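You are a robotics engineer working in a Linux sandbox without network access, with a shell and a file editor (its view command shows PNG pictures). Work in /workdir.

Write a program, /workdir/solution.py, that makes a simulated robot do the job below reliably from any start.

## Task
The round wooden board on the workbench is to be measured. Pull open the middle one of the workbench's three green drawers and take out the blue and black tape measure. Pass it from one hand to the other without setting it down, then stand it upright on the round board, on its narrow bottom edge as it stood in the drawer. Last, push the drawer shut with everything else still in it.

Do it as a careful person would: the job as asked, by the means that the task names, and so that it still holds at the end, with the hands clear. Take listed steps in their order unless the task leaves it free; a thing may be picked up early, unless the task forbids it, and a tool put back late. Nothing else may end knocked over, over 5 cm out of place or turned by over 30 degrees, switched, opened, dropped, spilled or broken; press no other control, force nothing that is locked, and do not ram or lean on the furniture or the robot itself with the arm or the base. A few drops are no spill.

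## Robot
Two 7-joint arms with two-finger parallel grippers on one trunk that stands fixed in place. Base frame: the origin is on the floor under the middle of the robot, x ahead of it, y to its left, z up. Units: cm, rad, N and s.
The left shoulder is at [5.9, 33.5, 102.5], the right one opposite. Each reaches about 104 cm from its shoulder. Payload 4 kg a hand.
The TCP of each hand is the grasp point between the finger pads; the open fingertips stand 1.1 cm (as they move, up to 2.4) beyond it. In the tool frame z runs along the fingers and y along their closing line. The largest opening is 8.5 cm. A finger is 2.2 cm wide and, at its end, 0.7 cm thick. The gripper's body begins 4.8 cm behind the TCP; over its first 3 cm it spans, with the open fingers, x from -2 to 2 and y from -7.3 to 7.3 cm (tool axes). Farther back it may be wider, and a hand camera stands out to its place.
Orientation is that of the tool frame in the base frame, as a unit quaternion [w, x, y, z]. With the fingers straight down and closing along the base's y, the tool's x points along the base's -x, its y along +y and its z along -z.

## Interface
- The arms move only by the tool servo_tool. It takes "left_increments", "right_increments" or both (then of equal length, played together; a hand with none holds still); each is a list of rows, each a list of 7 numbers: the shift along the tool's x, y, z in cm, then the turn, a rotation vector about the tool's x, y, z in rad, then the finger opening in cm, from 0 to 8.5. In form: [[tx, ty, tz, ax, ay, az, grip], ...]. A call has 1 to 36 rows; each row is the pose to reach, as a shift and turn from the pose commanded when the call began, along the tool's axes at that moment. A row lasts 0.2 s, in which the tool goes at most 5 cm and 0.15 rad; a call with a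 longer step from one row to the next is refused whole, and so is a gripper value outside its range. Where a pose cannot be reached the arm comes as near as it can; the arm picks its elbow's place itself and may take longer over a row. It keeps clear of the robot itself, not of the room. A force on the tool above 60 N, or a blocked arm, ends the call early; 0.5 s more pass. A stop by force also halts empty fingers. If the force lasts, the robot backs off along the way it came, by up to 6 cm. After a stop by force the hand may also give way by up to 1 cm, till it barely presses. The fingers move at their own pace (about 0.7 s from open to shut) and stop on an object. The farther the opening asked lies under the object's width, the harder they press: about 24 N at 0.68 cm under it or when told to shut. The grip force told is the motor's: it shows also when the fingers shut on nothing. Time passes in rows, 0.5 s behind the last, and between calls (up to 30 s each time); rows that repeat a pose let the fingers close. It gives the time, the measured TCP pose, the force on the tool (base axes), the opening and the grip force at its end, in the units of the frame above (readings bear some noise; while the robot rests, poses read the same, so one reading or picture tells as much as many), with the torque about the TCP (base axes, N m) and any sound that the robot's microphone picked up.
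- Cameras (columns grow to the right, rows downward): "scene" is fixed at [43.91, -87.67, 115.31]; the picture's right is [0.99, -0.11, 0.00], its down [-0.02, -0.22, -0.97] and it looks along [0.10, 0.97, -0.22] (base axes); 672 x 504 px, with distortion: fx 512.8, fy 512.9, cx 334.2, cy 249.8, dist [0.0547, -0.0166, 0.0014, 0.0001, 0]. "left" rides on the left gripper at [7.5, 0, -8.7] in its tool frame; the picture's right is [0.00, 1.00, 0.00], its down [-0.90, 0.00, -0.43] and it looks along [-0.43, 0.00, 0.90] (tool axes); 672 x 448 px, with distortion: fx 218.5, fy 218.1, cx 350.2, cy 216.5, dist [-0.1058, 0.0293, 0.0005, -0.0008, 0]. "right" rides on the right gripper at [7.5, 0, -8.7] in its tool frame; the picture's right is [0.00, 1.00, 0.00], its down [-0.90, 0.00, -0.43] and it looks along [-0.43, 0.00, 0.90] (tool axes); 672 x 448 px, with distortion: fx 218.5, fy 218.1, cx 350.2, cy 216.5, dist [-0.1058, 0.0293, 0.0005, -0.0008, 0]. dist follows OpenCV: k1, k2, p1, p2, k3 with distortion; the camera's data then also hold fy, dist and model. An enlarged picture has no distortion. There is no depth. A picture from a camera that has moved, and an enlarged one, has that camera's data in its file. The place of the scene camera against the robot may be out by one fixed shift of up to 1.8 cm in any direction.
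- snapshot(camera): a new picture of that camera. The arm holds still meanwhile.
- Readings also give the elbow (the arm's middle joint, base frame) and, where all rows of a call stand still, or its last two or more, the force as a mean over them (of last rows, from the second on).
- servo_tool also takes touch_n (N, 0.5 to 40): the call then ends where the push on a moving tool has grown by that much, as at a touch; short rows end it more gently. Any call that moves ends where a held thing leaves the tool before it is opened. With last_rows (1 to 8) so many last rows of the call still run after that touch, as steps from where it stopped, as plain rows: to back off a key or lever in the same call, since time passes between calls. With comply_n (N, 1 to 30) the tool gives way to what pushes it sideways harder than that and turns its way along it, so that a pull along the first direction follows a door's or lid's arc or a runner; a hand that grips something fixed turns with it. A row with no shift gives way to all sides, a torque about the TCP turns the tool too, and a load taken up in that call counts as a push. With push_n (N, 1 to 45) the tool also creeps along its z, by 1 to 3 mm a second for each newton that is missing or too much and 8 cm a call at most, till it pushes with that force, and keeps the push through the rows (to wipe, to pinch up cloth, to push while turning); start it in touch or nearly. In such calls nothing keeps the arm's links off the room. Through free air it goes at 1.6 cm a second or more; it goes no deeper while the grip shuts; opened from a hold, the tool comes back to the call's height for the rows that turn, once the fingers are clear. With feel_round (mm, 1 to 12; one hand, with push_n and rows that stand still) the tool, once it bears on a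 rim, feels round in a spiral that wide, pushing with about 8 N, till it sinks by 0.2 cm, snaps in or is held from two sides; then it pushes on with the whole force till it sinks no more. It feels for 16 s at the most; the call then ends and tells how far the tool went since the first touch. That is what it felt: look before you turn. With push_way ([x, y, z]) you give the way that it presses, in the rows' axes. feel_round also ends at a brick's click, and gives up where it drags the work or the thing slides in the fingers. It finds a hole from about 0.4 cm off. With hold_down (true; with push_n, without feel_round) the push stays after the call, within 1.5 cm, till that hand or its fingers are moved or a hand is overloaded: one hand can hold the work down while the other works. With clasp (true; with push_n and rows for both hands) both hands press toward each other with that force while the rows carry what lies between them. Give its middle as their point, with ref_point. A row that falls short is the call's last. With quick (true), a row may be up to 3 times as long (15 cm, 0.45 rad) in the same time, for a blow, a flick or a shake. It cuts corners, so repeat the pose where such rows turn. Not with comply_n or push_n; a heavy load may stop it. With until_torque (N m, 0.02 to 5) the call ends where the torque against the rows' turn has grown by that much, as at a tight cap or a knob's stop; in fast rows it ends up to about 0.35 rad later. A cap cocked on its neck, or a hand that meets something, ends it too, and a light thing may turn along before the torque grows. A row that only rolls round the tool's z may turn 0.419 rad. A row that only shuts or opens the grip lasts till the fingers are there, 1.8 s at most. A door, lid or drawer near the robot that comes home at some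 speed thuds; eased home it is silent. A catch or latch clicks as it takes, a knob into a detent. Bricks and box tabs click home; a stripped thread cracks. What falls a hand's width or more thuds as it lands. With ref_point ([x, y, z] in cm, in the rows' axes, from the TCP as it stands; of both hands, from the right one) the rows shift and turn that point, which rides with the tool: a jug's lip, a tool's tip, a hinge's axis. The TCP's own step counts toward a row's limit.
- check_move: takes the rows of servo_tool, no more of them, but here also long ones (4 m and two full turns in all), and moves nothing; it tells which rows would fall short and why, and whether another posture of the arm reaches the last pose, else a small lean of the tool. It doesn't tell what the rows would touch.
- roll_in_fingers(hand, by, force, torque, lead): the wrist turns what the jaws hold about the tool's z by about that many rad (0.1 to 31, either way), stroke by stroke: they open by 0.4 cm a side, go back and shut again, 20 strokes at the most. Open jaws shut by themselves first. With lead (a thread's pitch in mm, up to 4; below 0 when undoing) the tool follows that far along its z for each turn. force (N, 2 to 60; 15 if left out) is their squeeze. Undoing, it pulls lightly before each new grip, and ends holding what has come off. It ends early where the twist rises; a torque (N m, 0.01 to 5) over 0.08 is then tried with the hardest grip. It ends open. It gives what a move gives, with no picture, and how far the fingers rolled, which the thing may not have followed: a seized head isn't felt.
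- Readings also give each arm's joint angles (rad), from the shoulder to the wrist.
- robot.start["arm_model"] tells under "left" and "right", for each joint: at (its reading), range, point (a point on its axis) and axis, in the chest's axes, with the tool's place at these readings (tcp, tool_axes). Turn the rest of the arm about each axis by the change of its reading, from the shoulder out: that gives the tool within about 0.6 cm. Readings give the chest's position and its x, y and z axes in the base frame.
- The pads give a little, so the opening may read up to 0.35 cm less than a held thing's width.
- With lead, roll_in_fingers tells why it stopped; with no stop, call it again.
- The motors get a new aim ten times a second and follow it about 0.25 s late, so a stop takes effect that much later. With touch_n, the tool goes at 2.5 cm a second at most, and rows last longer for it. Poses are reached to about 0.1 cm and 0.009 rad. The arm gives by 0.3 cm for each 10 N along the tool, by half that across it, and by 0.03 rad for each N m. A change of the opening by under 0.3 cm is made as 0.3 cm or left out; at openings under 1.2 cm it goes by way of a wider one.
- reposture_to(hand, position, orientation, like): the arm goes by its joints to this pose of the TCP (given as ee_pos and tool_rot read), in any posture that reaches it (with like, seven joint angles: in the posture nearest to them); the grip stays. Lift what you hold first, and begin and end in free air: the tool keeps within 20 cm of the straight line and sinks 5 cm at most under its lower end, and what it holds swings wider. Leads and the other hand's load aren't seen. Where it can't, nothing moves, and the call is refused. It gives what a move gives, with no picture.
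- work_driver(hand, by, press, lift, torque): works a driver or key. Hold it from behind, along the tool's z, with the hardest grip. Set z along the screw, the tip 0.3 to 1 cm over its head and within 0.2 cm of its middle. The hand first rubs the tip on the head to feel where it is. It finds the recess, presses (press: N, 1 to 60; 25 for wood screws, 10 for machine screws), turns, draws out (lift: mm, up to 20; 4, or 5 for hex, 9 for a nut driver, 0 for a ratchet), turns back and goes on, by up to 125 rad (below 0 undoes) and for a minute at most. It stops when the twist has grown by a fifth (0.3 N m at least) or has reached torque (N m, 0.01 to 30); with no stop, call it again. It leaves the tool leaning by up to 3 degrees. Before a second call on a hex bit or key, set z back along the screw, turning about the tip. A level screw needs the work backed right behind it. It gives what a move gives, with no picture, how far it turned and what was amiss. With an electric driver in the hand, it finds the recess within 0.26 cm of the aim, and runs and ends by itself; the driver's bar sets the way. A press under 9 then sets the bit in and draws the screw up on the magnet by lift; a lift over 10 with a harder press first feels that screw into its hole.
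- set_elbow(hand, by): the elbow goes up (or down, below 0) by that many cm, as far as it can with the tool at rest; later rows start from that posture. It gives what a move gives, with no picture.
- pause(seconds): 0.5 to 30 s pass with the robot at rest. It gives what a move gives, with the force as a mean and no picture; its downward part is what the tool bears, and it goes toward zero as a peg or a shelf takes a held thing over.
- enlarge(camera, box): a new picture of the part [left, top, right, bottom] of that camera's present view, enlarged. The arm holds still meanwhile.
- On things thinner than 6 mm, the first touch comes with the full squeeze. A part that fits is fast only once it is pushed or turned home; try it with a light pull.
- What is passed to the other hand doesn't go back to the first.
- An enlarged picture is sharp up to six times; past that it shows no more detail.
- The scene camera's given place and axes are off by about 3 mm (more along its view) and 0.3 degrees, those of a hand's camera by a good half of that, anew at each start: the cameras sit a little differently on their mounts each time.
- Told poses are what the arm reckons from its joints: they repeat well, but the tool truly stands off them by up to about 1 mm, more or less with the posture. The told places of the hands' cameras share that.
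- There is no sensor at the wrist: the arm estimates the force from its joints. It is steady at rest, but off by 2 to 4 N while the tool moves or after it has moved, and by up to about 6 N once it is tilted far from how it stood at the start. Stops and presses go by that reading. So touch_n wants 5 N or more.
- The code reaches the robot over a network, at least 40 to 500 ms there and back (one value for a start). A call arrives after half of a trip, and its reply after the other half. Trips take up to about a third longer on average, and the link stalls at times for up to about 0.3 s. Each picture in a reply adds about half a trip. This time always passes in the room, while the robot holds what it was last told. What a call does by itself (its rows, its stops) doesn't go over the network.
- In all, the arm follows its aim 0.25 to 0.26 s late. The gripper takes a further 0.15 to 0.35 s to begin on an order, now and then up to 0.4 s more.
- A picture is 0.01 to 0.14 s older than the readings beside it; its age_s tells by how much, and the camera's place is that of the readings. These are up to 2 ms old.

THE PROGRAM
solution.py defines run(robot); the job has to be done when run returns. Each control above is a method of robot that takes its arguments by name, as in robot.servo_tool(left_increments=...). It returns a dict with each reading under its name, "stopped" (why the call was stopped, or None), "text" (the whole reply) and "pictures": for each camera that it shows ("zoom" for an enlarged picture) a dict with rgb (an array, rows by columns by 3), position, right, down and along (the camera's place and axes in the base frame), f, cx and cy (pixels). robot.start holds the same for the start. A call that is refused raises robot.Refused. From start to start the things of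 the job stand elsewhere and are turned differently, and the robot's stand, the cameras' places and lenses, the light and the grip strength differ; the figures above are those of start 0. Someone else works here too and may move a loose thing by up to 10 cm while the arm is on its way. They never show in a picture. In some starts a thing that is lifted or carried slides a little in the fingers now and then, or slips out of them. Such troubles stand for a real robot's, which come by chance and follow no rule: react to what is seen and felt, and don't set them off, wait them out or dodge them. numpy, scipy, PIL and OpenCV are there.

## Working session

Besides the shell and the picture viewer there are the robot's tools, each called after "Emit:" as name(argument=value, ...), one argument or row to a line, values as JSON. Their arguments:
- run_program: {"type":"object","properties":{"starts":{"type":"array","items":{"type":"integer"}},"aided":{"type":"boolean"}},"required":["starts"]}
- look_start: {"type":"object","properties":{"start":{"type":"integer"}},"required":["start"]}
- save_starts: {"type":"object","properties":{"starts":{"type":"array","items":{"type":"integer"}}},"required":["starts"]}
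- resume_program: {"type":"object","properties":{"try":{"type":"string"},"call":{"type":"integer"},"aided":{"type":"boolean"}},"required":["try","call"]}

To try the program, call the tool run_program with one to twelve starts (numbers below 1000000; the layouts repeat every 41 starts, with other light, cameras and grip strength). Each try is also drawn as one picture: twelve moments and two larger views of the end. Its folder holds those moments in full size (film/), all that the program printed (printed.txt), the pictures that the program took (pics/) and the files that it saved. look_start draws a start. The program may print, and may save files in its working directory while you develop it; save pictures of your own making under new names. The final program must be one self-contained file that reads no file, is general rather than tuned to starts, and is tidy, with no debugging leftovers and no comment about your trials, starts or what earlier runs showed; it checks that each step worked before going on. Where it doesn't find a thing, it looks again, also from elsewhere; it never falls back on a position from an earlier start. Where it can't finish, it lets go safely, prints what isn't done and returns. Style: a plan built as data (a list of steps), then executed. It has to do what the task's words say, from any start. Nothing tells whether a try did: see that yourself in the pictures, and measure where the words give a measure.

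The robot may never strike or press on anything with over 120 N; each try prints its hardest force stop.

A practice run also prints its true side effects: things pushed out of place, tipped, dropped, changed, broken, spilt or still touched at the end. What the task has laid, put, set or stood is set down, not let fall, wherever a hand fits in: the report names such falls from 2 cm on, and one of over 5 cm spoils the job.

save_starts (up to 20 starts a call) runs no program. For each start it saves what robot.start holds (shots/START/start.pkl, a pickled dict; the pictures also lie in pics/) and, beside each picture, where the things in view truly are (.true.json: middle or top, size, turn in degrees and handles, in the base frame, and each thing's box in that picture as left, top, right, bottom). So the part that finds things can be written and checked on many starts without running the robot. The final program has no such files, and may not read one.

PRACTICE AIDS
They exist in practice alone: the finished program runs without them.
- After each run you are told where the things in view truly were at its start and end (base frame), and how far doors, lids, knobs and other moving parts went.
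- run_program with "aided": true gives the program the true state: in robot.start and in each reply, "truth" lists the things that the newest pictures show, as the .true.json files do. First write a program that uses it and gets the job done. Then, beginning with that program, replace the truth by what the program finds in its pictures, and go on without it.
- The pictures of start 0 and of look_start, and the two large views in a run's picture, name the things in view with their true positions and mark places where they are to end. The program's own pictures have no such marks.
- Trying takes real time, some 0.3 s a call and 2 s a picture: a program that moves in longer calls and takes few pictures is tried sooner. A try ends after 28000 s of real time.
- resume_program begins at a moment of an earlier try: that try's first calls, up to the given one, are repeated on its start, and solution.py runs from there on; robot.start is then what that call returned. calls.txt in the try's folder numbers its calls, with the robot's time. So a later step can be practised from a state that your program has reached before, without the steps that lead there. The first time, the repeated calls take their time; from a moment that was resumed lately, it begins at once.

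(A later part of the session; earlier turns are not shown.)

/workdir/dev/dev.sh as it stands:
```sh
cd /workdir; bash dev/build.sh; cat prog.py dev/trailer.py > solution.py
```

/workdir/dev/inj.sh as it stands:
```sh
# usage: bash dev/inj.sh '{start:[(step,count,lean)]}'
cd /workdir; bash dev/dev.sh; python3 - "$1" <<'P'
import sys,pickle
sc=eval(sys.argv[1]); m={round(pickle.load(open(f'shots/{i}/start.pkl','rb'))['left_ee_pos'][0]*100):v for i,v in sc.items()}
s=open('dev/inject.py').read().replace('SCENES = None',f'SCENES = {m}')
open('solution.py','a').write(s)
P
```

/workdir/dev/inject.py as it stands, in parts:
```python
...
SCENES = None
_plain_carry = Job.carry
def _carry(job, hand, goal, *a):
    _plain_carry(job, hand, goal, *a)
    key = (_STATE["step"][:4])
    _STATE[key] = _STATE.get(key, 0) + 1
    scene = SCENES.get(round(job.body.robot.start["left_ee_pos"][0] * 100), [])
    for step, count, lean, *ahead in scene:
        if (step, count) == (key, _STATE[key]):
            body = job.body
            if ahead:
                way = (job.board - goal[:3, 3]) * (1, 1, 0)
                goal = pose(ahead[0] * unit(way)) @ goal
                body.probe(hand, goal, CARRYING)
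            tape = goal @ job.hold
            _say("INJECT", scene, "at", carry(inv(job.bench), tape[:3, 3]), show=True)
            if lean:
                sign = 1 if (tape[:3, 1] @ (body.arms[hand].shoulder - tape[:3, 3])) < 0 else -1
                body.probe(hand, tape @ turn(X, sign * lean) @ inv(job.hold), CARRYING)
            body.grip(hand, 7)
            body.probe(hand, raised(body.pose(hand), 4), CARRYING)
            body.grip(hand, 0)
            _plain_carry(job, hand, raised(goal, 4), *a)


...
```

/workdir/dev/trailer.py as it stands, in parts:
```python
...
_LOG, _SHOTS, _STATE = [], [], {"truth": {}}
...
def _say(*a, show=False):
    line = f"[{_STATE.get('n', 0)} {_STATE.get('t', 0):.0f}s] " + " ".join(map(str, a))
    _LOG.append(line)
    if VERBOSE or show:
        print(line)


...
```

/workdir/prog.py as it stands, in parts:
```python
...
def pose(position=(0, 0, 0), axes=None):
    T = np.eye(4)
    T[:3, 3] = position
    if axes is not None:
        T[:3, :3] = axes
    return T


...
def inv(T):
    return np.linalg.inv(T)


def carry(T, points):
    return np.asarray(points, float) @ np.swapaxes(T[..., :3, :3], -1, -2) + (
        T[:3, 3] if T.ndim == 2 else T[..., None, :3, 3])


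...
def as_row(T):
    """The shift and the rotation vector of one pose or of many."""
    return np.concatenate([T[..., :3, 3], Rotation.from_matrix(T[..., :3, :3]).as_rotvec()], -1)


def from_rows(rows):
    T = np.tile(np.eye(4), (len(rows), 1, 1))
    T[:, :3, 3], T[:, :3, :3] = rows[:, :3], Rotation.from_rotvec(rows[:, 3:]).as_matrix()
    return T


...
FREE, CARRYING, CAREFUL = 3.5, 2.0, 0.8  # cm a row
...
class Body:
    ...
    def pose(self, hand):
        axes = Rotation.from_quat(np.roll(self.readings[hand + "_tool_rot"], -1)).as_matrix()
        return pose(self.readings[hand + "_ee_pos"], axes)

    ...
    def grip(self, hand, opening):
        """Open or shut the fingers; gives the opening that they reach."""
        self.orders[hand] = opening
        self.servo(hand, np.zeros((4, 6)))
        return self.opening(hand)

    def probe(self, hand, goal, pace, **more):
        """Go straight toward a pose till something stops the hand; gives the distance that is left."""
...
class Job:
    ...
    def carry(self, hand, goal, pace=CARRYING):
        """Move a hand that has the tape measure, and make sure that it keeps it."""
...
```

Emit:
run_program(
  starts=[1243,1244,1250,1256,1259,1264,1268,1266,1267,1230,1236,1263],
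)

```text
start 1243: the program ran to its end; ended at 195 s after 66 calls; force stops 0; side effects: none; picture: runs/023_start1243/film.png
truly, at the start (base frame, cm): measuring drawer middle [63.6, -52.3, 71.5], slid to 0.0 (shut 0.0, open 32.0); cherry cheese board middle [65.2, -77.6, 86.0], turned -137.0 degrees; hand brush middle [37.1, -92.3, 88.9], turned 47.0 degrees
truly, at the end (base frame, cm): measuring drawer middle [63.6, -52.3, 71.5], slid to -0.0 (shut 0.0, open 32.0); tape measure middle [65.0, -77.7, 90.3], turned 98.0 degrees; cherry cheese board middle [65.2, -77.6, 86.0], turned -137.0 degrees; hand brush middle [37.1, -92.3, 88.9], turned 47.0 degrees; belt tension lever middle [64.1, 54.9, 96.8], turned to -0.0 degrees (shut 0.0, open 22.0)
truly, parts that move: measuring drawer slides from 0 (shut) to 320 (open) mm: 0 at the start, 0 to 284.8 on the way, -0 at the end; lathe parts drawer slides from 0 (shut) to 320 (open) mm: 0 at the start, 0 to 0 on the way, 0 at the end; calliper leg turns from 0 (shut) to 70 (open) degrees: 0 at the start, 0 to 0 on the way, 0 at the end; belt tension lever turns from 0 (shut) to 22 (open) degrees: -0 at the start, -0 to -0 on the way, -0 at the end; direction switch turns from 0 (shut) to 90 (open) degrees: 0 at the start, 0 to 0 on the way, 0 at the end; belt door turns from 0 (shut) to 85 (open) degrees: 0 at the start, 0 to 0 on the way, 0 at the end; stop button slides from 0 (shut) to 4 (open) mm: -0 at the start, -0 to -0 on the way, -0 at the end; start button slides from 0 (shut) to 4 (open) mm: -0 at the start, -0 to -0 on the way, -0 at the end
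Done.

start 1244: the program ran to its end; ended at 175 s after 64 calls; force stops 0; side effects: none; picture: runs/023_start1244/film.png
truly, at the start (base frame, cm): measuring drawer middle [95.4, 0.8, 71.5], slid to 0.0 (shut 0.0, open 32.0); cherry cheese board middle [92.5, -19.1, 86.0], turned 36.0 degrees; hand brush middle [69.0, -39.2, 88.9], turned 47.0 degrees; lathe parts drawer middle [69.1, -25.5, 71.5], slid to 0.0 (shut 0.0, open 32.0)
truly, at the end (base frame, cm): measuring drawer middle [95.4, 0.8, 71.5], slid to 0.0 (shut 0.0, open 32.0); tape measure middle [92.7, -19.5, 90.3], turned -21.0 degrees; cherry cheese board middle [92.5, -19.1, 86.0], turned 36.0 degrees; hand brush middle [69.0, -39.2, 88.9], turned 47.0 degrees
truly, parts that move: measuring drawer slides from 0 (shut) to 320 (open) mm: 0 at the start, 0 to 294.3 on the way, 0 at the end; lathe parts drawer slides from 0 (shut) to 320 (open) mm: 0 at the start, 0 to 0 on the way, 0 at the end; calliper leg turns from 0 (shut) to 70 (open) degrees: 0 at the start, 0 to 0 on the way, 0 at the end
Done.

start 1250: the program ran to its end; ended at 171 s after 65 calls; force stops 0; side effects: none; picture: runs/023_start1250/film.png
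truly, at the start (base frame, cm): measuring drawer middle [76.9, 3.0, 71.5], slid to 0.0 (shut 0.0, open 32.0); cherry cheese board middle [77.6, -13.2, 86.0], turned 60.0 degrees; hand brush middle [86.5, -43.9, 88.9], turned 92.0 degrees
truly, at the end (base frame, cm): measuring drawer middle [76.9, 3.0, 71.5], slid to -0.0 (shut 0.0, open 32.0); tape measure middle [77.3, -12.7, 90.3], turned 31.0 degrees; cherry cheese board middle [77.6, -13.2, 86.0], turned 60.0 degrees; red-capped centre marker middle [30.5, 85.2, 107.2], turned 0.0 degrees; hook magnet middle [34.0, 86.6, 107.7], turned 0.0 degrees; hex key middle [33.5, 85.6, 97.4], turned 0.0 degrees; round magnet middle [33.5, 87.1, 98.1], turned 0.0 degrees; steel drift pin middle [29.2, 83.4, 93.2], turned 0.0 degrees; speed dial middle [25.9, 88.6, 117.5], turned to 54.0 degrees (shut 0.0, open 270.0); belt door middle [16.8, 87.4, 103.0], turned to 0.0 degrees (shut 0.0, open 85.0); round magnet middle [35.0, 86.8, 88.4], turned 0.0 degrees; tool rest middle [60.4, 83.4, 103.6], turned to -0.0 degrees (shut -30.0, open 10.0); rest clamp lever middle [63.3, 77.2, 95.0], turned to 0.0 degrees (shut 0.0, open 70.0); base clamp lever middle [62.8, 75.3, 80.6], turned to 0.0 degrees (shut 0.0, open 60.0)
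truly, parts that move: measuring drawer slides from 0 (shut) to 320 (open) mm: 0 at the start, 0 to 274.4 on the way, -0 at the end; tool rest turns from -30 (shut) to 10 (open) degrees: -0 at the start, -0 to -0 on the way, -0 at the end; rest clamp lever turns from 0 (shut) to 70 (open) degrees: 0 at the start, 0 to 0 on the way, 0 at the end; base clamp lever turns from 0 (shut) to 60 (open) degrees: 0 at the start, 0 to 0 on the way, 0 at the end; calliper leg turns from 0 (shut) to 70 (open) degrees: 0 at the start, 0 to 0 on the way, 0 at the end; abrasives drawer slides from 0 (shut) to 320 (open) mm: 0 at the start, 0 to 0 on the way, 0 at the end; finishes cupboard door turns from 0 (shut) to 105 (open) degrees: 0 at the start, 0 to 0 on the way, 0 at the end; lathe parts drawer slides from 0 (shut) to 320 (open) mm: 0 at the start, 0 to 0 on the way, 0 at the end
Done.

start 1256: the program ran to its end; ended at 216 s after 83 calls; force stops 0; side effects: none; picture: runs/023_start1256/film.png
truly, at the start (base frame, cm): 
truly, at the end (base frame, cm): measuring drawer middle [59.3, 49.4, 71.5], slid to -0.0 (shut 0.0, open 32.0); tape measure middle [70.3, 48.2, 90.3], turned 177.0 degrees; cherry cheese board middle [71.1, 48.4, 86.0], turned -51.0 degrees; rest clamp lever middle [-2.8, 92.3, 95.0], turned to 0.0 degrees (shut 0.0, open 70.0); tool rest middle [-9.1, 94.6, 103.6], turned to -0.0 degrees (shut -30.0, open 10.0); sanding pad middle [30.0, 96.1, 88.3], turned to -0.0 degrees (shut 0.0, open 360.0); base clamp lever middle [-1.7, 90.6, 80.6], turned to 0.0 degrees (shut 0.0, open 60.0); abrasives drawer middle [33.0, 75.7, 71.5], slid to 0.0 (shut 0.0, open 32.0)
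truly, parts that move: measuring drawer slides from 0 (shut) to 320 (open) mm: 0 at the start, 0 to 224.5 on the way, -0 at the end; sanding pad turns from 0 (shut) to 360 (open) degrees: -0 at the start, -0 to -0 on the way, -0 at the end; abrasives drawer slides from 0 (shut) to 320 (open) mm: 0 at the start, 0 to 0 on the way, 0 at the end; calliper leg turns from 0 (shut) to 70 (open) degrees: 0 at the start, 0 to 0 on the way, 0 at the end; lathe parts drawer slides from 0 (shut) to 320 (open) mm: 0 at the start, 0 to 0 on the way, 0 at the end; rest clamp lever turns from 0 (shut) to 70 (open) degrees: 0 at the start, 0 to 0 on the way, 0 at the end; tool rest turns from -30 (shut) to 10 (open) degrees: -0 at the start, -0 to -0 on the way, -0 at the end; base clamp lever turns from 0 (shut) to 60 (open) degrees: 0 at the start, 0 to 0 on the way, 0 at the end
[28 82s] serv right stopped in row 8 (right hand): the held thing left the tool; the commanded pose is now the measured one
take the tape measure out: the tape measure slipped from the right hand
Done.

start 1259: the program ran to its end; ended at 223 s after 84 calls; force stops 0; side effects: none; picture: runs/023_start1259/film.png
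truly, at the start (base frame, cm): 
truly, at the end (base frame, cm): measuring drawer middle [71.9, 13.0, 71.5], slid to 0.0 (shut 0.0, open 32.0); tape measure middle [88.7, -5.2, 90.3], turned 169.0 degrees; cherry cheese board middle [88.3, -4.9, 86.0], turned 1.0 degrees; tool rest middle [55.4, 93.4, 103.6], turned to -0.0 degrees (shut -30.0, open 10.0); rest clamp lever middle [58.3, 87.2, 95.0], turned to 0.0 degrees (shut 0.0, open 70.0)
truly, parts that move: measuring drawer slides from 0 (shut) to 320 (open) mm: 223.4 at the start, 0 to 297.1 on the way, 0 at the end; rest clamp lever turns from 0 (shut) to 70 (open) degrees: 0 at the start, 0 to 0 on the way, 0 at the end; tool rest turns from -30 (shut) to 10 (open) degrees: -0 at the start, -0 to -0 on the way, -0 at the end; calliper leg turns from 0 (shut) to 70 (open) degrees: 0 at the start, 0 to 0 on the way, 0 at the end; abrasives drawer slides from 0 (shut) to 320 (open) mm: 0 at the start, 0 to 0 on the way, 0 at the end; finishes cupboard door turns from 0 (shut) to 105 (open) degrees: 0 at the start, 0 to 0 on the way, 0 at the end; lathe parts drawer slides from 0 (shut) to 320 (open) mm: 0 at the start, 0 to 0 on the way, 0 at the end
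Done.

start 1264: the program ran to its end; ended at 246 s after 99 calls; force stops 0; side effects: none; picture: runs/023_start1264/film.png
truly, at the start (base frame, cm): 
truly, at the end (base frame, cm): measuring drawer middle [71.9, 3.0, 71.5], slid to -0.0 (shut 0.0, open 32.0); tape measure middle [88.2, -11.4, 90.3], turned 0.0 degrees; cherry cheese board middle [87.9, -11.8, 86.0], turned -89.0 degrees; tool rest middle [55.4, 83.4, 103.6], turned to -0.0 degrees (shut -30.0, open 10.0); rest clamp lever middle [58.3, 77.2, 95.0], turned to 0.0 degrees (shut 0.0, open 70.0); base clamp lever middle [57.8, 75.3, 80.6], turned to 0.0 degrees (shut 0.0, open 60.0); hand brush middle [81.5, -43.9, 88.9], turned 92.0 degrees
truly, parts that move: measuring drawer slides from 0 (shut) to 320 (open) mm: 225.5 at the start, -0 to 295.8 on the way, -0 at the end; rest clamp lever turns from 0 (shut) to 70 (open) degrees: 0 at the start, 0 to 0 on the way, 0 at the end; base clamp lever turns from 0 (shut) to 60 (open) degrees: 0 at the start, 0 to 0 on the way, 0 at the end; calliper leg turns from 0 (shut) to 70 (open) degrees: 0 at the start, 0 to 0 on the way, 0 at the end; abrasives drawer slides from 0 (shut) to 320 (open) mm: 0 at the start, 0 to 0 on the way, 0 at the end; finishes cupboard door turns from 0 (shut) to 105 (open) degrees: 0 at the start, 0 to 0 on the way, 0 at the end; lathe parts drawer slides from 0 (shut) to 320 (open) mm: 0 at the start, 0 to 0 on the way, 0 at the end; tool rest turns from -30 (shut) to 10 (open) degrees: -0 at the start, -0 to -0 on the way, -0 at the end
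Done.

start 1268: the program ran to its end; ended at 170 s after 65 calls; force stops 0; side effects: none; picture: runs/023_start1268/film.png
truly, at the start (base frame, cm): 
truly, at the end (base frame, cm): measuring drawer middle [71.9, 8.0, 71.5], slid to 0.0 (shut 0.0, open 32.0); tape measure middle [72.6, -2.7, 90.3], turned 10.0 degrees; cherry cheese board middle [72.5, -2.7, 86.0], turned -46.0 degrees; red-capped centre marker middle [25.5, 90.2, 107.2], turned 0.0 degrees; hook magnet middle [29.0, 91.6, 107.7], turned 0.0 degrees; hex key middle [28.5, 90.6, 97.4], turned 0.0 degrees; rest clamp lever middle [58.3, 82.2, 95.0], turned to 0.0 degrees (shut 0.0, open 70.0); round magnet middle [28.5, 92.1, 98.1], turned 0.0 degrees; tool rest middle [55.4, 88.4, 103.6], turned to -0.0 degrees (shut -30.0, open 10.0); steel drift pin middle [24.2, 88.4, 93.2], turned 0.0 degrees; speed dial middle [20.9, 93.6, 117.5], turned to 54.0 degrees (shut 0.0, open 270.0); round magnet middle [30.0, 91.8, 88.4], turned 0.0 degrees; belt door middle [11.8, 92.4, 103.0], turned to 0.0 degrees (shut 0.0, open 85.0); base clamp lever middle [57.8, 80.3, 80.6], turned to 0.0 degrees (shut 0.0, open 60.0)
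truly, parts that move: measuring drawer slides from 0 (shut) to 320 (open) mm: 224.4 at the start, -0 to 224.4 on the way, 0 at the end; rest clamp lever turns from 0 (shut) to 70 (open) degrees: 0 at the start, 0 to 0 on the way, 0 at the end; tool rest turns from -30 (shut) to 10 (open) degrees: -0 at the start, -0 to -0 on the way, -0 at the end; speed dial turns from 0 (shut) to 270 (open) degrees: 54 at the start, 54 to 54 on the way, 54 at the end; belt door turns from 0 (shut) to 85 (open) degrees: 0 at the start, 0 to 0 on the way, 0 at the end; base clamp lever turns from 0 (shut) to 60 (open) degrees: 0 at the start, 0 to 0 on the way, 0 at the end; abrasives drawer slides from 0 (shut) to 320 (open) mm: 0 at the start, 0 to 0 on the way, 0 at the end; finishes cupboard door turns from 0 (shut) to 105 (open) degrees: 0 at the start, 0 to 0 on the way, 0 at the end
Done.

start 1266: the program ran to its end; ended at 211 s after 81 calls; force stops 0; side effects: none; picture: runs/023_start1266/film.png
truly, at the start (base frame, cm): measuring drawer middle [71.9, -7.0, 71.5], slid to 0.0 (shut 0.0, open 32.0); cherry cheese board middle [87.7, -21.6, 86.0], turned 53.0 degrees
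truly, at the end (base frame, cm): measuring drawer middle [71.9, -7.0, 71.5], slid to 0.0 (shut 0.0, open 32.0); tape measure middle [88.2, -21.2, 90.3], turned -157.0 degrees; cherry cheese board middle [87.7, -21.6, 86.0], turned 53.0 degrees; rest clamp lever middle [58.3, 67.2, 95.0], turned to 0.0 degrees (shut 0.0, open 70.0); tool rest middle [55.4, 73.4, 103.6], turned to -0.0 degrees (shut -30.0, open 10.0); hook magnet middle [29.0, 76.6, 107.7], turned 0.0 degrees; red-capped centre marker middle [25.5, 75.2, 107.2], turned 0.0 degrees; hex key middle [28.5, 75.6, 97.4], turned 0.0 degrees; round magnet middle [28.5, 77.1, 98.1], turned 0.0 degrees; steel drift pin middle [24.2, 73.4, 93.2], turned 0.0 degrees; base clamp lever middle [57.8, 65.3, 80.6], turned to 0.0 degrees (shut 0.0, open 60.0); round magnet middle [30.0, 76.8, 88.4], turned 0.0 degrees; belt door middle [11.8, 77.4, 103.0], turned to 0.0 degrees (shut 0.0, open 85.0)
truly, parts that move: measuring drawer slides from 0 (shut) to 320 (open) mm: 0 at the start, 0 to 224.3 on the way, 0 at the end; lathe parts drawer slides from 0 (shut) to 320 (open) mm: 0 at the start, 0 to 0 on the way, 0 at the end; abrasives drawer slides from 0 (shut) to 320 (open) mm: 0 at the start, 0 to 0 on the way, 0 at the end; finishes cupboard door turns from 0 (shut) to 105 (open) degrees: 0 at the start, 0 to 0 on the way, 0 at the end; calliper leg turns from 0 (shut) to 70 (open) degrees: 0 at the start, 0 to 0 on the way, 0 at the end; rest clamp lever turns from 0 (shut) to 70 (open) degrees: 0 at the start, 0 to 0 on the way, 0 at the end; tool rest turns from -30 (shut) to 10 (open) degrees: -0 at the start, -0 to -0 on the way, -0 at the end; base clamp lever turns from 0 (shut) to 60 (open) degrees: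 0 at the start, 0 to 0 on the way, 0 at the end
Done.

start 1267: the program ran to its end; ended at 177 s after 62 calls; force stops 0; side effects: none; picture: runs/023_start1267/film.png
truly, at the start (base frame, cm): measuring drawer middle [71.9, -2.0, 71.5], slid to 0.0 (shut 0.0, open 32.0); cherry cheese board middle [71.5, -10.6, 86.0], turned -172.0 degrees
truly, at the end (base frame, cm): measuring drawer middle [71.9, -2.0, 71.5], slid to 0.0 (shut 0.0, open 32.0); tape measure middle [71.7, -10.5, 90.3], turned 35.0 degrees; cherry cheese board middle [71.5, -10.6, 86.0], turned -172.0 degrees; hand brush middle [81.5, -48.9, 88.9], turned 92.0 degrees
truly, parts that move: measuring drawer slides from 0 (shut) to 320 (open) mm: 0 at the start, 0 to 226.5 on the way, 0 at the end; lathe parts drawer slides from 0 (shut) to 320 (open) mm: 0 at the start, 0 to 0 on the way, 0 at the end; abrasives drawer slides from 0 (shut) to 320 (open) mm: 0 at the start, 0 to 0 on the way, 0 at the end; finishes cupboard door turns from 0 (shut) to 105 (open) degrees: 0 at the start, 0 to 0 on the way, 0 at the end; base clamp lever turns from 0 (shut) to 60 (open) degrees: 0 at the start, 0 to 0 on the way, 0 at the end; rest clamp lever turns from 0 (shut) to 70 (open) degrees: 0 at the start, 0 to 0 on the way, 0 at the end; tool rest turns from -30 (shut) to 10 (open) degrees: -0 at the start, -0 to -0 on the way, -0 at the end
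Done.

start 1230: the program ran to its end; ended at 162 s after 64 calls; force stops 0; side effects: none; picture: runs/023_start1230/film.png
truly, at the start (base frame, cm): measuring drawer middle [76.9, -2.0, 71.5], slid to 0.0 (shut 0.0, open 32.0); cherry cheese board middle [78.2, -9.4, 86.0], turned 77.0 degrees
truly, at the end (base frame, cm): measuring drawer middle [76.9, -2.0, 71.5], slid to -0.0 (shut 0.0, open 32.0); tape measure middle [78.8, -9.1, 90.3], turned -177.0 degrees; cherry cheese board middle [78.2, -9.4, 86.0], turned 77.0 degrees; red-capped centre marker middle [30.5, 80.2, 107.2], turned 0.0 degrees; hook magnet middle [34.0, 81.6, 107.7], turned 0.0 degrees; rest clamp lever middle [63.3, 72.2, 95.0], turned to 0.0 degrees (shut 0.0, open 70.0); hex key middle [33.5, 80.6, 97.4], turned 0.0 degrees; tool rest middle [60.4, 78.3, 103.6], turned to -0.0 degrees (shut -30.0, open 10.0); steel drift pin middle [29.2, 78.4, 93.2], turned 0.0 degrees; speed dial middle [26.0, 83.6, 117.5], turned to 54.0 degrees (shut 0.0, open 270.0); round magnet middle [35.0, 81.8, 88.4], turned 0.0 degrees; base clamp lever middle [62.8, 70.3, 80.6], turned to 0.0 degrees (shut 0.0, open 60.0); belt door middle [16.8, 82.4, 103.0], turned to 0.0 degrees (shut 0.0, open 85.0)
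truly, parts that move: measuring drawer slides from 0 (shut) to 320 (open) mm: 0 at the start, 0 to 276.5 on the way, -0 at the end; abrasives drawer slides from 0 (shut) to 320 (open) mm: 0 at the start, 0 to 0 on the way, 0 at the end; lathe parts drawer slides from 0 (shut) to 320 (open) mm: 0 at the start, 0 to 0 on the way, 0 at the end; calliper leg turns from 0 (shut) to 70 (open) degrees: 0 at the start, 0 to 0 on the way, 0 at the end; rest clamp lever turns from 0 (shut) to 70 (open) degrees: 0 at the start, 0 to 0 on the way, 0 at the end; tool rest turns from -30 (shut) to 10 (open) degrees: -0 at the start, -0 to -0 on the way, -0 at the end; speed dial turns from 0 (shut) to 270 (open) degrees: 54 at the start, 54 to 54 on the way, 54 at the end; base clamp lever turns from 0 (shut) to 60 (open) degrees: 0 at the start, 0 to 0 on the way, 0 at the end
Done.

start 1236: the program ran to its end; ended at 191 s after 65 calls; force stops 0; side effects: none; picture: runs/023_start1236/film.png
truly, at the start (base frame, cm): measuring drawer middle [81.9, 3.0, 71.5], slid to 0.0 (shut 0.0, open 32.0); cherry cheese board middle [89.1, -3.8, 86.0], turned 98.0 degrees
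truly, at the end (base frame, cm): measuring drawer middle [81.9, 3.0, 71.5], slid to 0.0 (shut 0.0, open 32.0); tape measure middle [89.2, -3.6, 90.3], turned -146.0 degrees; cherry cheese board middle [89.1, -3.8, 86.0], turned 98.0 degrees
truly, parts that move: measuring drawer slides from 0 (shut) to 320 (open) mm: 0 at the start, 0 to 294.6 on the way, 0 at the end; lathe parts drawer slides from 0 (shut) to 320 (open) mm: 0 at the start, 0 to 0 on the way, 0 at the end; rest clamp lever turns from 0 (shut) to 70 (open) degrees: 0 at the start, 0 to 0 on the way, 0 at the end; calliper leg turns from 0 (shut) to 70 (open) degrees: 0 at the start, 0 to 0 on the way, 0 at the end
Done.

start 1263: the program ran to its end; ended at 188 s after 65 calls; force stops 0; side effects: none; picture: runs/023_start1263/film.png
truly, at the start (base frame, cm): measuring drawer middle [76.9, 13.0, 71.5], slid to 0.0 (shut 0.0, open 32.0); cherry cheese board middle [93.6, -3.0, 86.0], turned 81.0 degrees
truly, at the end (base frame, cm): measuring drawer middle [76.9, 13.0, 71.5], slid to -0.0 (shut 0.0, open 32.0); tape measure middle [94.0, -2.5, 90.3], turned 19.0 degrees; cherry cheese board middle [93.6, -3.0, 86.0], turned 81.0 degrees
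truly, parts that move: measuring drawer slides from 0 (shut) to 320 (open) mm: 0 at the start, 0 to 273.5 on the way, -0 at the end; lathe parts drawer slides from 0 (shut) to 320 (open) mm: 0 at the start, 0 to 0 on the way, 0 at the end; calliper leg turns from 0 (shut) to 70 (open) degrees: 0 at the start, 0 to 0 on the way, 0 at the end; abrasives drawer slides from 0 (shut) to 320 (open) mm: 0 at the start, 0 to 0 on the way, 0 at the end; finishes cupboard door turns from 0 (shut) to 105 (open) degrees: 0 at the start, 0 to 0 on the way, 0 at the end
Done.
```

```bash
cd /workdir; for d in runs/023*; do echo $d $(sed -n '/== stand it/,/== move the/p' $d/log.txt | grep -v "^    \|==" | sed 's/^[^]]*] //; s/stopped in row \([0-9]*\).*/touch\1/; s/\[ *[0-9.-]* *[0-9.-]* *87\. *\]//; s/ prior *$//' | cut -c1-50 | tr '\n' '|'); done; grep -v "^    " runs/023_start1256/log.txt | cut -c1-150
```

```text
runs/023_start1230 see_board True 0.15 |see_board True 0.04 |see_hold moved [ 0.4 0.44 -0.56] |serv right touch27|see_board True 0.4 |see_tape [50.16 -6.7 90.4 ] -176 up=1 |
runs/023_start1236 see_board True 0.15 |see_board True 0.04 |see_hold moved [0.22 0.3 2.8 ] |serv right touch29|see_board True 0.4 |see_tape [57.36 -6.06 90.4 ] -145 up=1 |
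runs/023_start1243 see_board True 0.15 |see_board True 0.04 |see_hold moved [0.32 0.34 3.59] |serv right touch29|see_board True 0.4 |see_tape [ 67.52 -17.4 90.4 ] 144 up=1 |
runs/023_start1244 see_board True 0.15 |see_board True 0.04 |see_hold moved [-0.23 0.12 0.18] |serv right touch29|see_board True 0.4 |see_tape [ 62.44 -16.06 90.4 ] 25 up=1 |
runs/023_start1250 see_board True 0.15 |see_board True 0.04 |see_hold moved [ 0.26 -0.36 1.93] |serv right touch28|see_board True 0.4 |see_tape [ 48.03 -16.78 90.4 ] 31 up=1 |
runs/023_start1256 see_board True 0.15 |see_board True 0.04 |see_hold moved [-0.27 -0.32 0.6 ] |serv left touch28|see_board True 0.4 |see_tape [49.81 -8.96 90.4 ] 132 up=1 |
runs/023_start1259 see_board True 0.15 |see_board True 0.04 |see_hold moved [-0.01 0. 1.06] |serv right touch28|see_board True 0.4 |see_tape [ 67.13 -18.01 90.4 ] 170 up=1 |
runs/023_start1263 see_board True 0.15 |see_board True 0.04 |see_hold moved [-0.4 -0.23 1.83] |serv right touch25|see_board True 0.4 |see_tape [ 64.94 -14.81 90.4 ] 20 up=1 |
runs/023_start1264 see_board True 0.15 |see_board True 0.04 |see_hold moved [-0.29 0.36 -2.64] |serv right touch30|see_board True 0.4 |see_tape [ 66.25 -13.88 90.4 ] 0 up=1 |
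runs/023_start1266 see_board True 0.15 |see_board True 0.04 |see_hold moved [ 0.36 0.42 -0.37] |serv right touch29|see_board True 0.4 |see_tape [ 59.02 -14.48 90.4 ] -157 up=1 |
runs/023_start1267 see_board True 0.15 |see_board True 0.04 |see_hold moved [-0.03 0.09 0.35] |serv right touch30|see_board True 0.4 |see_tape [43.09 -9.18 90.4 ] 34 up=1 |
runs/023_start1268 see_board True 0.15 |see_board True 0.04 |see_hold moved [-0.03 -0.03 0.38] |serv right touch26|see_board True 0.4 |see_tape [ 43.94 -10.87 90.4 ] 10 up=1 |
[0 0s] == find the workbench
[0 0s] == find the round board
[5 16s] see_board True 0.5 [71.   47.95 87.  ] 
[5 16s] == pull the middle drawer open
[18 52s] see_drawer True s=22.21 
[18 52s] see_tape [15.31 -2.82 72.  ] -91 up=1 
[18 52s] == open it as far as is needed
[18 52s] == take the tape measure out
[23 70s] see_tape [15.34 -2.88 72.  ] -91 up=1 
[28 82s] serv right stopped in row 8 (right hand): the held thing left the tool; the commanded pose is now the measured one
[29 83s] == take the tape measure out
[35 92s] see_board False 0.4 [71.   47.95 87.  ] 
[35 92s] see_tape [15.75 -3.65 72.  ] -78 up=1 
[38 101s] see_tape [15.99 -3.61 72.  ] -76 up=1 
[44 116s] == pass it to the other hand
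[49 127s] see_hold moved [ 0.22 -0.31  1.17]  prior 
[55 141s] == stand it on the round board
[59 149s] see_board True 0.15 [70.73 48.23 87.  ] 
[61 152s] see_board True 0.04 [71.01 48.51 87.  ] 
[61 152s] see_hold moved [-0.27 -0.32  0.6 ]  prior 
[63 160s] serv left stopped in row 28 (left hand): the force on the tool changed by as much as was asked; the commanded pose now lies on the row's lin
[68 167s] see_board True 0.4 [71.01 48.51 87.  ] 
[68 167s] see_tape [49.81 -8.96 90.4 ] 132 up=1 
[68 167s] == move the hands away
[69 172s] == push the drawer shut
[78 204s] serv right stopped in row 13 (right hand): the force on the tool changed by as much as was asked; the commanded pose now lies on the row's l
[81 209s] == clear the hands
```

View /workdir/runs/023_start1256/film.png

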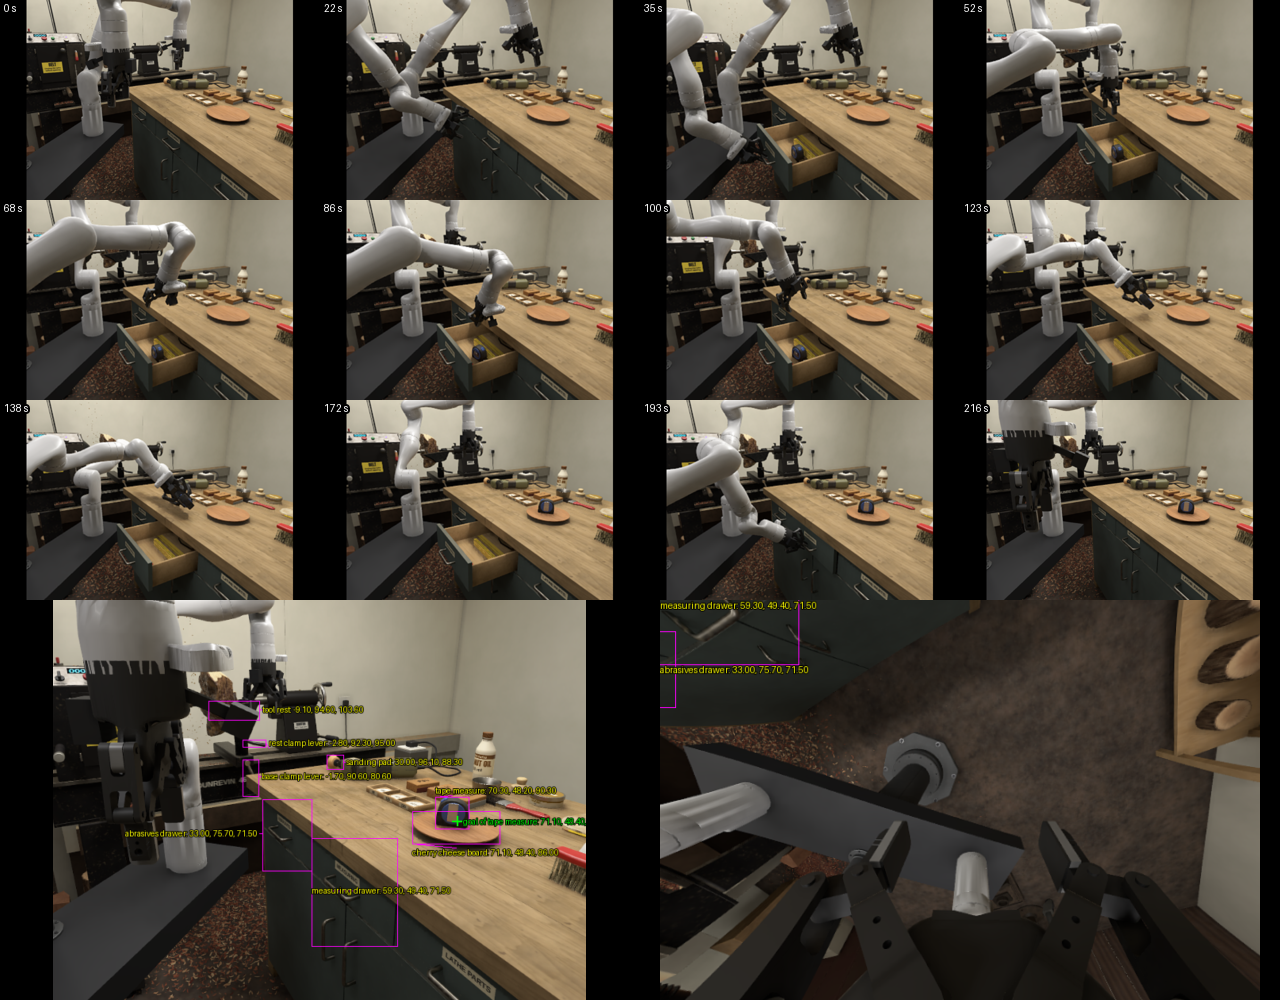

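```bash
cd /workdir; python3 - <<'E'
import sys; sys.path.insert(0,'dev'); from ed import *
sub('dev/inject.py',[("""    _plain_carry(job, hand, goal, *a)
    key = (_STATE["step"][:4])
    _STATE[key] = _STATE.get(key, 0) + 1
    scene = SCENES.get(round(job.body.robot.start["left_ee_pos"][0] * 100), [])
    for step, count, lean, *ahead in scene:
        if (step, count) == (key, _STATE[key]):
""","""    key = (_STATE["step"][:4])
    _STATE[key] = _STATE.get(key, 0) + 1
    scene = SCENES.get(round(job.body.robot.start["left_ee_pos"][0] * 100), [])
    for step, count, lean, *share in scene:
        if (step, count) == (key, _STATE[key]) and lean == 99:
            body = job.body
            now = body.pose(hand)
            body.probe(hand, (now @ from_rows(share[0] * as_row(inv(now) @ goal)[None]))[0], CARRYING)
            _say("INJECT pinch", scene, "at", carry(inv(job.bench), (body.pose(hand) @ job.hold)[:3, 3]), show=True)
            body.grip(hand, 3.6)
            body.grip(hand, 0)
    _plain_carry(job, hand, goal, *a)
    for step, count, lean, *ahead in scene:
        if (step, count) == (key, _STATE[key]) and lean != 99:
""")])
E
bash dev/inj.sh '{13:[("stan",1,99,0.7)],14:[("pass",1,0)],9:[("stan",1,99,0.8)],3:[("stan",2,99,0.6)],38:[("stan",1,99,0.6)],33:[("stan",1,99,0.9)],26:[("stan",2,99,0.2)],5:[("stan",2,99,0.45)]}'
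```

```text
(no output)
```

Emit:
run_program(
  starts=[13,14,9,3,38,33,26,5],
  aided=true,
)

```text
start 13: the program ran to its end; ended at 217 s after 88 calls; force stops 0; side effects: none; picture: runs/024_start13/film.png
truly, at the start (base frame, cm): measuring drawer middle [63.6, -52.2, 71.5], slid to 0.0 (shut 0.0, open 32.0); cherry cheese board middle [65.3, -77.6, 86.0], turned -137.0 degrees; sanding disc middle [78.7, -53.5, 85.6], turned -127.0 degrees
truly, at the end (base frame, cm): measuring drawer middle [63.6, -52.2, 71.5], slid to 0.0 (shut 0.0, open 32.0); tape measure middle [65.4, -77.5, 90.3], turned 98.0 degrees; cherry cheese board middle [65.3, -77.6, 86.0], turned -137.0 degrees; hand brush middle [37.1, -92.3, 88.9], turned 47.0 degrees
truly, parts that move: measuring drawer slides from 0 (shut) to 320 (open) mm: 0 at the start, 0 to 283.6 on the way, 0 at the end; calliper leg turns from 0 (shut) to 70 (open) degrees: 0 at the start, 0 to 0 on the way, 0 at the end; belt door turns from 0 (shut) to 85 (open) degrees: 0 at the start, 0 to 0 on the way, 0 at the end; lathe parts drawer slides from 0 (shut) to 320 (open) mm: 0 at the start, 0 to 0 on the way, 0 at the end
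[41 111s] INJECT pinch [('stan', 1, 99, 0.7)] at [25.03  4.28 93.39]
Done.

start 14: the program ran to its end; ended at 102 s after 42 calls; force stops 0; side effects: tape measure was let fall 5 cm into its place; picture: runs/024_start14/film.png
truly, at the start (base frame, cm): measuring drawer middle [95.4, 0.8, 71.5], slid to 0.0 (shut 0.0, open 32.0); cherry cheese board middle [92.5, -19.1, 86.0], turned 36.0 degrees; hand brush middle [69.0, -39.2, 88.9], turned 47.0 degrees; lathe parts drawer middle [69.1, -25.5, 71.5], slid to 0.0 (shut 0.0, open 32.0)
truly, at the end (base frame, cm): measuring drawer middle [74.5, 21.7, 71.5], slid to 29.59 (shut 0.0, open 32.0); tape measure middle [80.4, -1.0, 88.3], turned 38.0 degrees; cherry cheese board middle [92.5, -19.1, 86.0], turned 36.0 degrees
truly, parts that move: measuring drawer slides from 0 (shut) to 320 (open) mm: 0 at the start, 0 to 295.9 on the way, 295.9 at the end; lathe parts drawer slides from 0 (shut) to 320 (open) mm: 0 at the start, 0 to 0 on the way, 0 at the end; calliper leg turns from 0 (shut) to 70 (open) degrees: 0 at the start, 0 to 0 on the way, 0 at the end
[29 74s] INJECT [('pass', 1, 0)] at [ 10. -12.  93.]
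pass it to the other hand: the tape measure slipped from the left hand
pass it to the other hand: no clear way for the arm
pass it to the other hand: no clear way for the arm
pass it to the other hand: no clear way for the arm
pass it to the other hand: no clear way for the arm
pass it to the other hand: no clear way for the arm
Not done: pass it to the other hand; stand it on the round board; move the hands away; push the drawer shut; clear the hands

start 9: the program ran to its end; ended at 212 s after 86 calls; force stops 0; side effects: none; picture: runs/024_start9/film.png
truly, at the start (base frame, cm): measuring drawer middle [81.9, -2.0, 71.5], slid to 0.0 (shut 0.0, open 32.0); cherry cheese board middle [93.6, -16.6, 86.0], turned 151.0 degrees
truly, at the end (base frame, cm): measuring drawer middle [81.9, -2.0, 71.5], slid to -0.0 (shut 0.0, open 32.0); tape measure middle [93.3, -16.2, 90.3], turned -154.0 degrees; cherry cheese board middle [93.6, -16.6, 86.0], turned 151.0 degrees; steel drift pin middle [34.2, 78.5, 93.2], turned 0.0 degrees; rest clamp lever middle [68.3, 72.2, 95.0], turned to 0.0 degrees (shut 0.0, open 70.0)
truly, parts that move: measuring drawer slides from 0 (shut) to 320 (open) mm: 0 at the start, 0 to 295.8 on the way, -0 at the end; calliper leg turns from 0 (shut) to 70 (open) degrees: 0 at the start, 0 to 0 on the way, 0 at the end; rest clamp lever turns from 0 (shut) to 70 (open) degrees: 0 at the start, 0 to 0 on the way, 0 at the end; lathe parts drawer slides from 0 (shut) to 320 (open) mm: 0 at the start, 0 to 0 on the way, 0 at the end
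[40 105s] INJECT pinch [('stan', 1, 99, 0.8)] at [17.77 -4.92 92.96]
Done.

start 3: the program ran to its end; ended at 85 s after 32 calls; force stops 0; side effects: tape tipped; tape was dropped, not set down; tape measure was let fall 9 cm into its place; picture: runs/024_start3/film.png
truly, at the start (base frame, cm): measuring drawer middle [71.9, -2.0, 71.5], slid to 0.0 (shut 0.0, open 32.0); cherry cheese board middle [90.4, -17.9, 86.0], turned 5.0 degrees
truly, at the end (base frame, cm): measuring drawer middle [49.5, -2.0, 71.5], slid to 22.42 (shut 0.0, open 32.0); tape measure middle [39.7, 7.5, 70.2], turned 180.0 degrees; cherry cheese board middle [90.4, -17.9, 86.0], turned 5.0 degrees; pencil middle [40.1, -7.0, 69.0], turned 95.0 degrees; folding rule middle [49.1, -5.0, 70.3], turned 90.0 degrees; ruler middle [55.6, -2.0, 68.7], turned 90.0 degrees; outside callipers middle [63.6, -2.6, 68.9], turned 90.0 degrees; calliper leg middle [67.1, -4.4, 68.9], turned to 0.0 degrees (shut 0.0, open 70.0)
truly, parts that move: measuring drawer slides from 0 (shut) to 320 (open) mm: 0 at the start, 0 to 224.3 on the way, 224.2 at the end; abrasives drawer slides from 0 (shut) to 320 (open) mm: 0 at the start, 0 to 0 on the way, 0 at the end; calliper leg turns from 0 (shut) to 70 (open) degrees: 0 at the start, 0 to 0 on the way, 0 at the end; finishes cupboard door turns from 0 (shut) to 105 (open) degrees: 0 at the start, 0 to 0 on the way, 0 at the end
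[27 78s] serv left stopped in row 4 (left hand): the held thing left the tool; the commanded pose is now the measured one
take the tape measure out: the tape measure slipped from the left hand
take the tape measure out: no clear way for the arm
take the tape measure out: no clear way for the arm
take the tape measure out: no clear way for the arm
take the tape measure out: no clear way for the arm
take the tape measure out: no clear way for the arm
Not done: take the tape measure out; pass it to the other hand; stand it on the round board; move the hands away; push the drawer shut; clear the hands

start 38: the program ran to its end; ended at 201 s after 86 calls; force stops 0; side effects: none; picture: runs/024_start38/film.png
truly, at the start (base frame, cm): measuring drawer middle [71.9, 8.0, 71.5], slid to 0.0 (shut 0.0, open 32.0); cherry cheese board middle [72.5, -2.7, 86.0], turned -46.0 degrees
truly, at the end (base frame, cm): measuring drawer middle [71.9, 8.0, 71.5], slid to 0.0 (shut 0.0, open 32.0); tape measure middle [72.3, -2.6, 90.3], turned -5.0 degrees; cherry cheese board middle [72.5, -2.7, 86.0], turned -46.0 degrees; red-capped centre marker middle [25.5, 90.2, 107.2], turned 0.0 degrees; hook magnet middle [29.0, 91.6, 107.7], turned 0.0 degrees; rest clamp lever middle [58.3, 82.2, 95.0], turned to 0.0 degrees (shut 0.0, open 70.0); tool rest middle [55.4, 88.4, 103.6], turned to -0.0 degrees (shut -30.0, open 10.0); steel drift pin middle [24.2, 88.4, 93.2], turned 0.0 degrees; belt door middle [11.8, 92.4, 103.0], turned to 0.0 degrees (shut 0.0, open 85.0); base clamp lever middle [57.8, 80.3, 80.6], turned to 0.0 degrees (shut 0.0, open 60.0)
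truly, parts that move: measuring drawer slides from 0 (shut) to 320 (open) mm: 0 at the start, 0 to 224.7 on the way, 0 at the end; rest clamp lever turns from 0 (shut) to 70 (open) degrees: 0 at the start, 0 to 0 on the way, 0 at the end; tool rest turns from -30 (shut) to 10 (open) degrees: -0 at the start, -0 to -0 on the way, -0 at the end; speed dial turns from 0 (shut) to 270 (open) degrees: 54 at the start, 54 to 54 on the way, 54 at the end; belt door turns from 0 (shut) to 85 (open) degrees: 0 at the start, 0 to 0 on the way, 0 at the end; base clamp lever turns from 0 (shut) to 60 (open) degrees: 0 at the start, 0 to 0 on the way, 0 at the end; abrasives drawer slides from 0 (shut) to 320 (open) mm: 0 at the start, 0 to 0 on the way, 0 at the end; calliper leg turns from 0 (shut) to 70 (open) degrees: 0 at the start, 0 to 0 on the way, 0 at the end
[39 96s] INJECT pinch [('stan', 1, 99, 0.6)] at [10.33 -0.52 92.89]
Done.

start 33: the program ran to its end; ended at 155 s after 67 calls; force stops 0; side effects: tape tipped; tape was dropped, not set down; tape measure was let fall 7 cm into its place; picture: runs/024_start33/film.png
truly, at the start (base frame, cm): measuring drawer middle [76.9, 13.0, 71.5], slid to 0.0 (shut 0.0, open 32.0); cherry cheese board middle [93.6, -3.0, 86.0], turned 81.0 degrees
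truly, at the end (base frame, cm): measuring drawer middle [49.4, 13.0, 71.5], slid to 27.44 (shut 0.0, open 32.0); tape measure middle [80.2, 7.3, 86.6], turned -19.0 degrees; cherry cheese board middle [87.5, -6.6, 86.0], turned 81.0 degrees; sanding disc middle [88.5, 22.8, 85.6], turned -82.0 degrees; calliper leg middle [67.0, 10.5, 68.9], turned to 0.0 degrees (shut 0.0, open 70.0); outside callipers middle [63.6, 12.4, 68.9], turned 90.0 degrees; red-capped centre marker middle [30.5, 95.2, 107.2], turned 0.0 degrees; sanding disc middle [88.5, 30.0, 85.6], turned -91.0 degrees; ruler middle [55.6, 13.0, 68.7], turned 90.0 degrees; disc tray middle [88.5, 30.0, 85.9], turned 90.0 degrees; folding rule middle [49.1, 10.0, 70.3], turned 90.0 degrees; hex key middle [33.5, 95.6, 97.4], turned 0.0 degrees; steel drift pin middle [29.2, 93.4, 93.2], turned 0.0 degrees; hand brush middle [86.5, -34.0, 88.9], turned 92.0 degrees; rest clamp lever middle [63.3, 87.2, 95.0], turned to 0.0 degrees (shut 0.0, open 70.0); sanding block middle [103.2, 16.9, 86.4], turned -174.0 degrees
truly, parts that move: measuring drawer slides from 0 (shut) to 320 (open) mm: 0 at the start, 0 to 274.4 on the way, 274.4 at the end; lathe parts drawer slides from 0 (shut) to 320 (open) mm: 0 at the start, 0 to 0 on the way, 0 at the end; belt door turns from 0 (shut) to 85 (open) degrees: 0 at the start, 0 to 0 on the way, 0 at the end; speed dial turns from 0 (shut) to 270 (open) degrees: 54 at the start, 54 to 54 on the way, 54 at the end; direction switch turns from 0 (shut) to 90 (open) degrees: 0 at the start, 0 to 0 on the way, 0 at the end; lathe spindle turns from 0 (shut) to 360 (open) degrees: -0 at the start, -0 to -0 on the way, -0 at the end; tool rest turns from -30 (shut) to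 10 (open) degrees: -0 at the start, -0 to -0 on the way, -0 at the end; calliper leg turns from 0 (shut) to 70 (open) degrees: 0 at the start, 0 to 0 on the way, 0 at the end
[41 105s] INJECT pinch [('stan', 1, 99, 0.9)] at [22.64 -7.54 93.06]
[62 144s] serv right stopped in row 1 (right hand): the held thing left the tool; the commanded pose is now the measured one
stand it on the round board: the tape measure slipped from the right hand
stand it on the round board: no clear way for the arm
stand it on the round board: no clear way for the arm
stand it on the round board: no clear way for the arm
stand it on the round board: no clear way for the arm
stand it on the round board: no clear way for the arm
Not done: stand it on the round board; move the hands away; push the drawer shut; clear the hands

start 26: the program ran to its end; ended at 99 s after 40 calls; force stops 0; side effects: tape tipped; tape is still touched; picture: runs/024_start26/film.png
truly, at the start (base frame, cm): 
truly, at the end (base frame, cm): 
truly, parts that move: measuring drawer slides from 0 (shut) to 320 (open) mm: 225.6 at the start, 225.6 to 225.6 on the way, 225.6 at the end; rest clamp lever turns from 0 (shut) to 70 (open) degrees: 0 at the start, 0 to 0 on the way, 0 at the end; tool rest turns from -30 (shut) to 10 (open) degrees: -0 at the start, -0 to -0 on the way, -0 at the end; sanding pad turns from 0 (shut) to 360 (open) degrees: -0 at the start, -0 to -0 on the way, -0 at the end; base clamp lever turns from 0 (shut) to 60 (open) degrees: 0 at the start, 0 to 0 on the way, 0 at the end; abrasives drawer slides from 0 (shut) to 320 (open) mm: 0 at the start, 0 to 0 on the way, 0 at the end; calliper leg turns from 0 (shut) to 70 (open) degrees: 0 at the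 start, 0 to 0 on the way, 0 at the end; lathe parts drawer slides from 0 (shut) to 320 (open) mm: 0 at the start, 0 to 0 on the way, 0 at the end
pass it to the other hand: no clear way for the arm
pass it to the other hand: no clear way for the arm
pass it to the other hand: no clear way for the arm
pass it to the other hand: no clear way for the arm
pass it to the other hand: no clear way for the arm
pass it to the other hand: no clear way for the arm
Not done: pass it to the other hand; stand it on the round board; move the hands away; push the drawer shut; clear the hands

start 5: the program ran to its end; ended at 167 s after 67 calls; force stops 0; side effects: none; picture: runs/024_start5/film.png
truly, at the start (base frame, cm): measuring drawer middle [81.9, 3.0, 71.5], slid to 0.0 (shut 0.0, open 32.0); cherry cheese board middle [90.2, -11.1, 86.0], turned 68.0 degrees
truly, at the end (base frame, cm): measuring drawer middle [81.9, 3.0, 71.5], slid to -0.0 (shut 0.0, open 32.0); tape measure middle [90.6, -11.4, 90.3], turned 179.0 degrees; cherry cheese board middle [90.2, -11.1, 86.0], turned 68.0 degrees; red-capped centre marker middle [35.5, 85.2, 107.2], turned 0.0 degrees; hook magnet middle [39.0, 86.6, 107.7], turned 0.0 degrees; hex key middle [38.5, 85.6, 97.4], turned 0.0 degrees; steel drift pin middle [34.2, 83.5, 93.2], turned 0.0 degrees; speed dial middle [30.9, 88.6, 117.5], turned to 54.0 degrees (shut 0.0, open 270.0); belt door middle [21.8, 87.4, 103.0], turned to 0.0 degrees (shut 0.0, open 85.0); start button middle [23.0, 90.1, 118.8], slid to -0.0 (shut 0.0, open 0.4); round magnet middle [40.0, 86.8, 88.4], turned 0.0 degrees; stop button middle [18.0, 90.1, 118.8], slid to -0.0 (shut 0.0, open 0.4); belt tension lever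 middle [6.5, 79.1, 96.8], turned to -0.0 degrees (shut 0.0, open 22.0); tool rest middle [65.4, 83.4, 103.6], turned to -0.0 degrees (shut -30.0, open 10.0); rest clamp lever middle [68.3, 77.2, 95.0], turned to 0.0 degrees (shut 0.0, open 70.0); direction switch middle [10.0, 90.3, 118.8], turned to 0.0 degrees (shut 0.0, open 90.0)
truly, parts that move: measuring drawer slides from 0 (shut) to 320 (open) mm: 0 at the start, 0 to 294.1 on the way, -0 at the end; lathe parts drawer slides from 0 (shut) to 320 (open) mm: 0 at the start, 0 to 0 on the way, 0 at the end; speed dial turns from 0 (shut) to 270 (open) degrees: 54 at the start, 54 to 54 on the way, 54 at the end; belt door turns from 0 (shut) to 85 (open) degrees: 0 at the start, 0 to 0 on the way, 0 at the end; start button slides from 0 (shut) to 4 (open) mm: -0 at the start, -0 to -0 on the way, -0 at the end; stop button slides from 0 (shut) to 4 (open) mm: -0 at the start, -0 to -0 on the way, -0 at the end; tool rest turns from -30 (shut) to 10 (open) degrees: -0 at the start, -0 to -0 on the way, -0 at the end; rest clamp lever turns from 0 (shut) to 70 (open) degrees: 0 at the start, 0 to 0 on the way, 0 at the end
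[41 101s] INJECT pinch [('stan', 2, 99, 0.45)] at [22.22 -8.97 93.  ]
Done.
```

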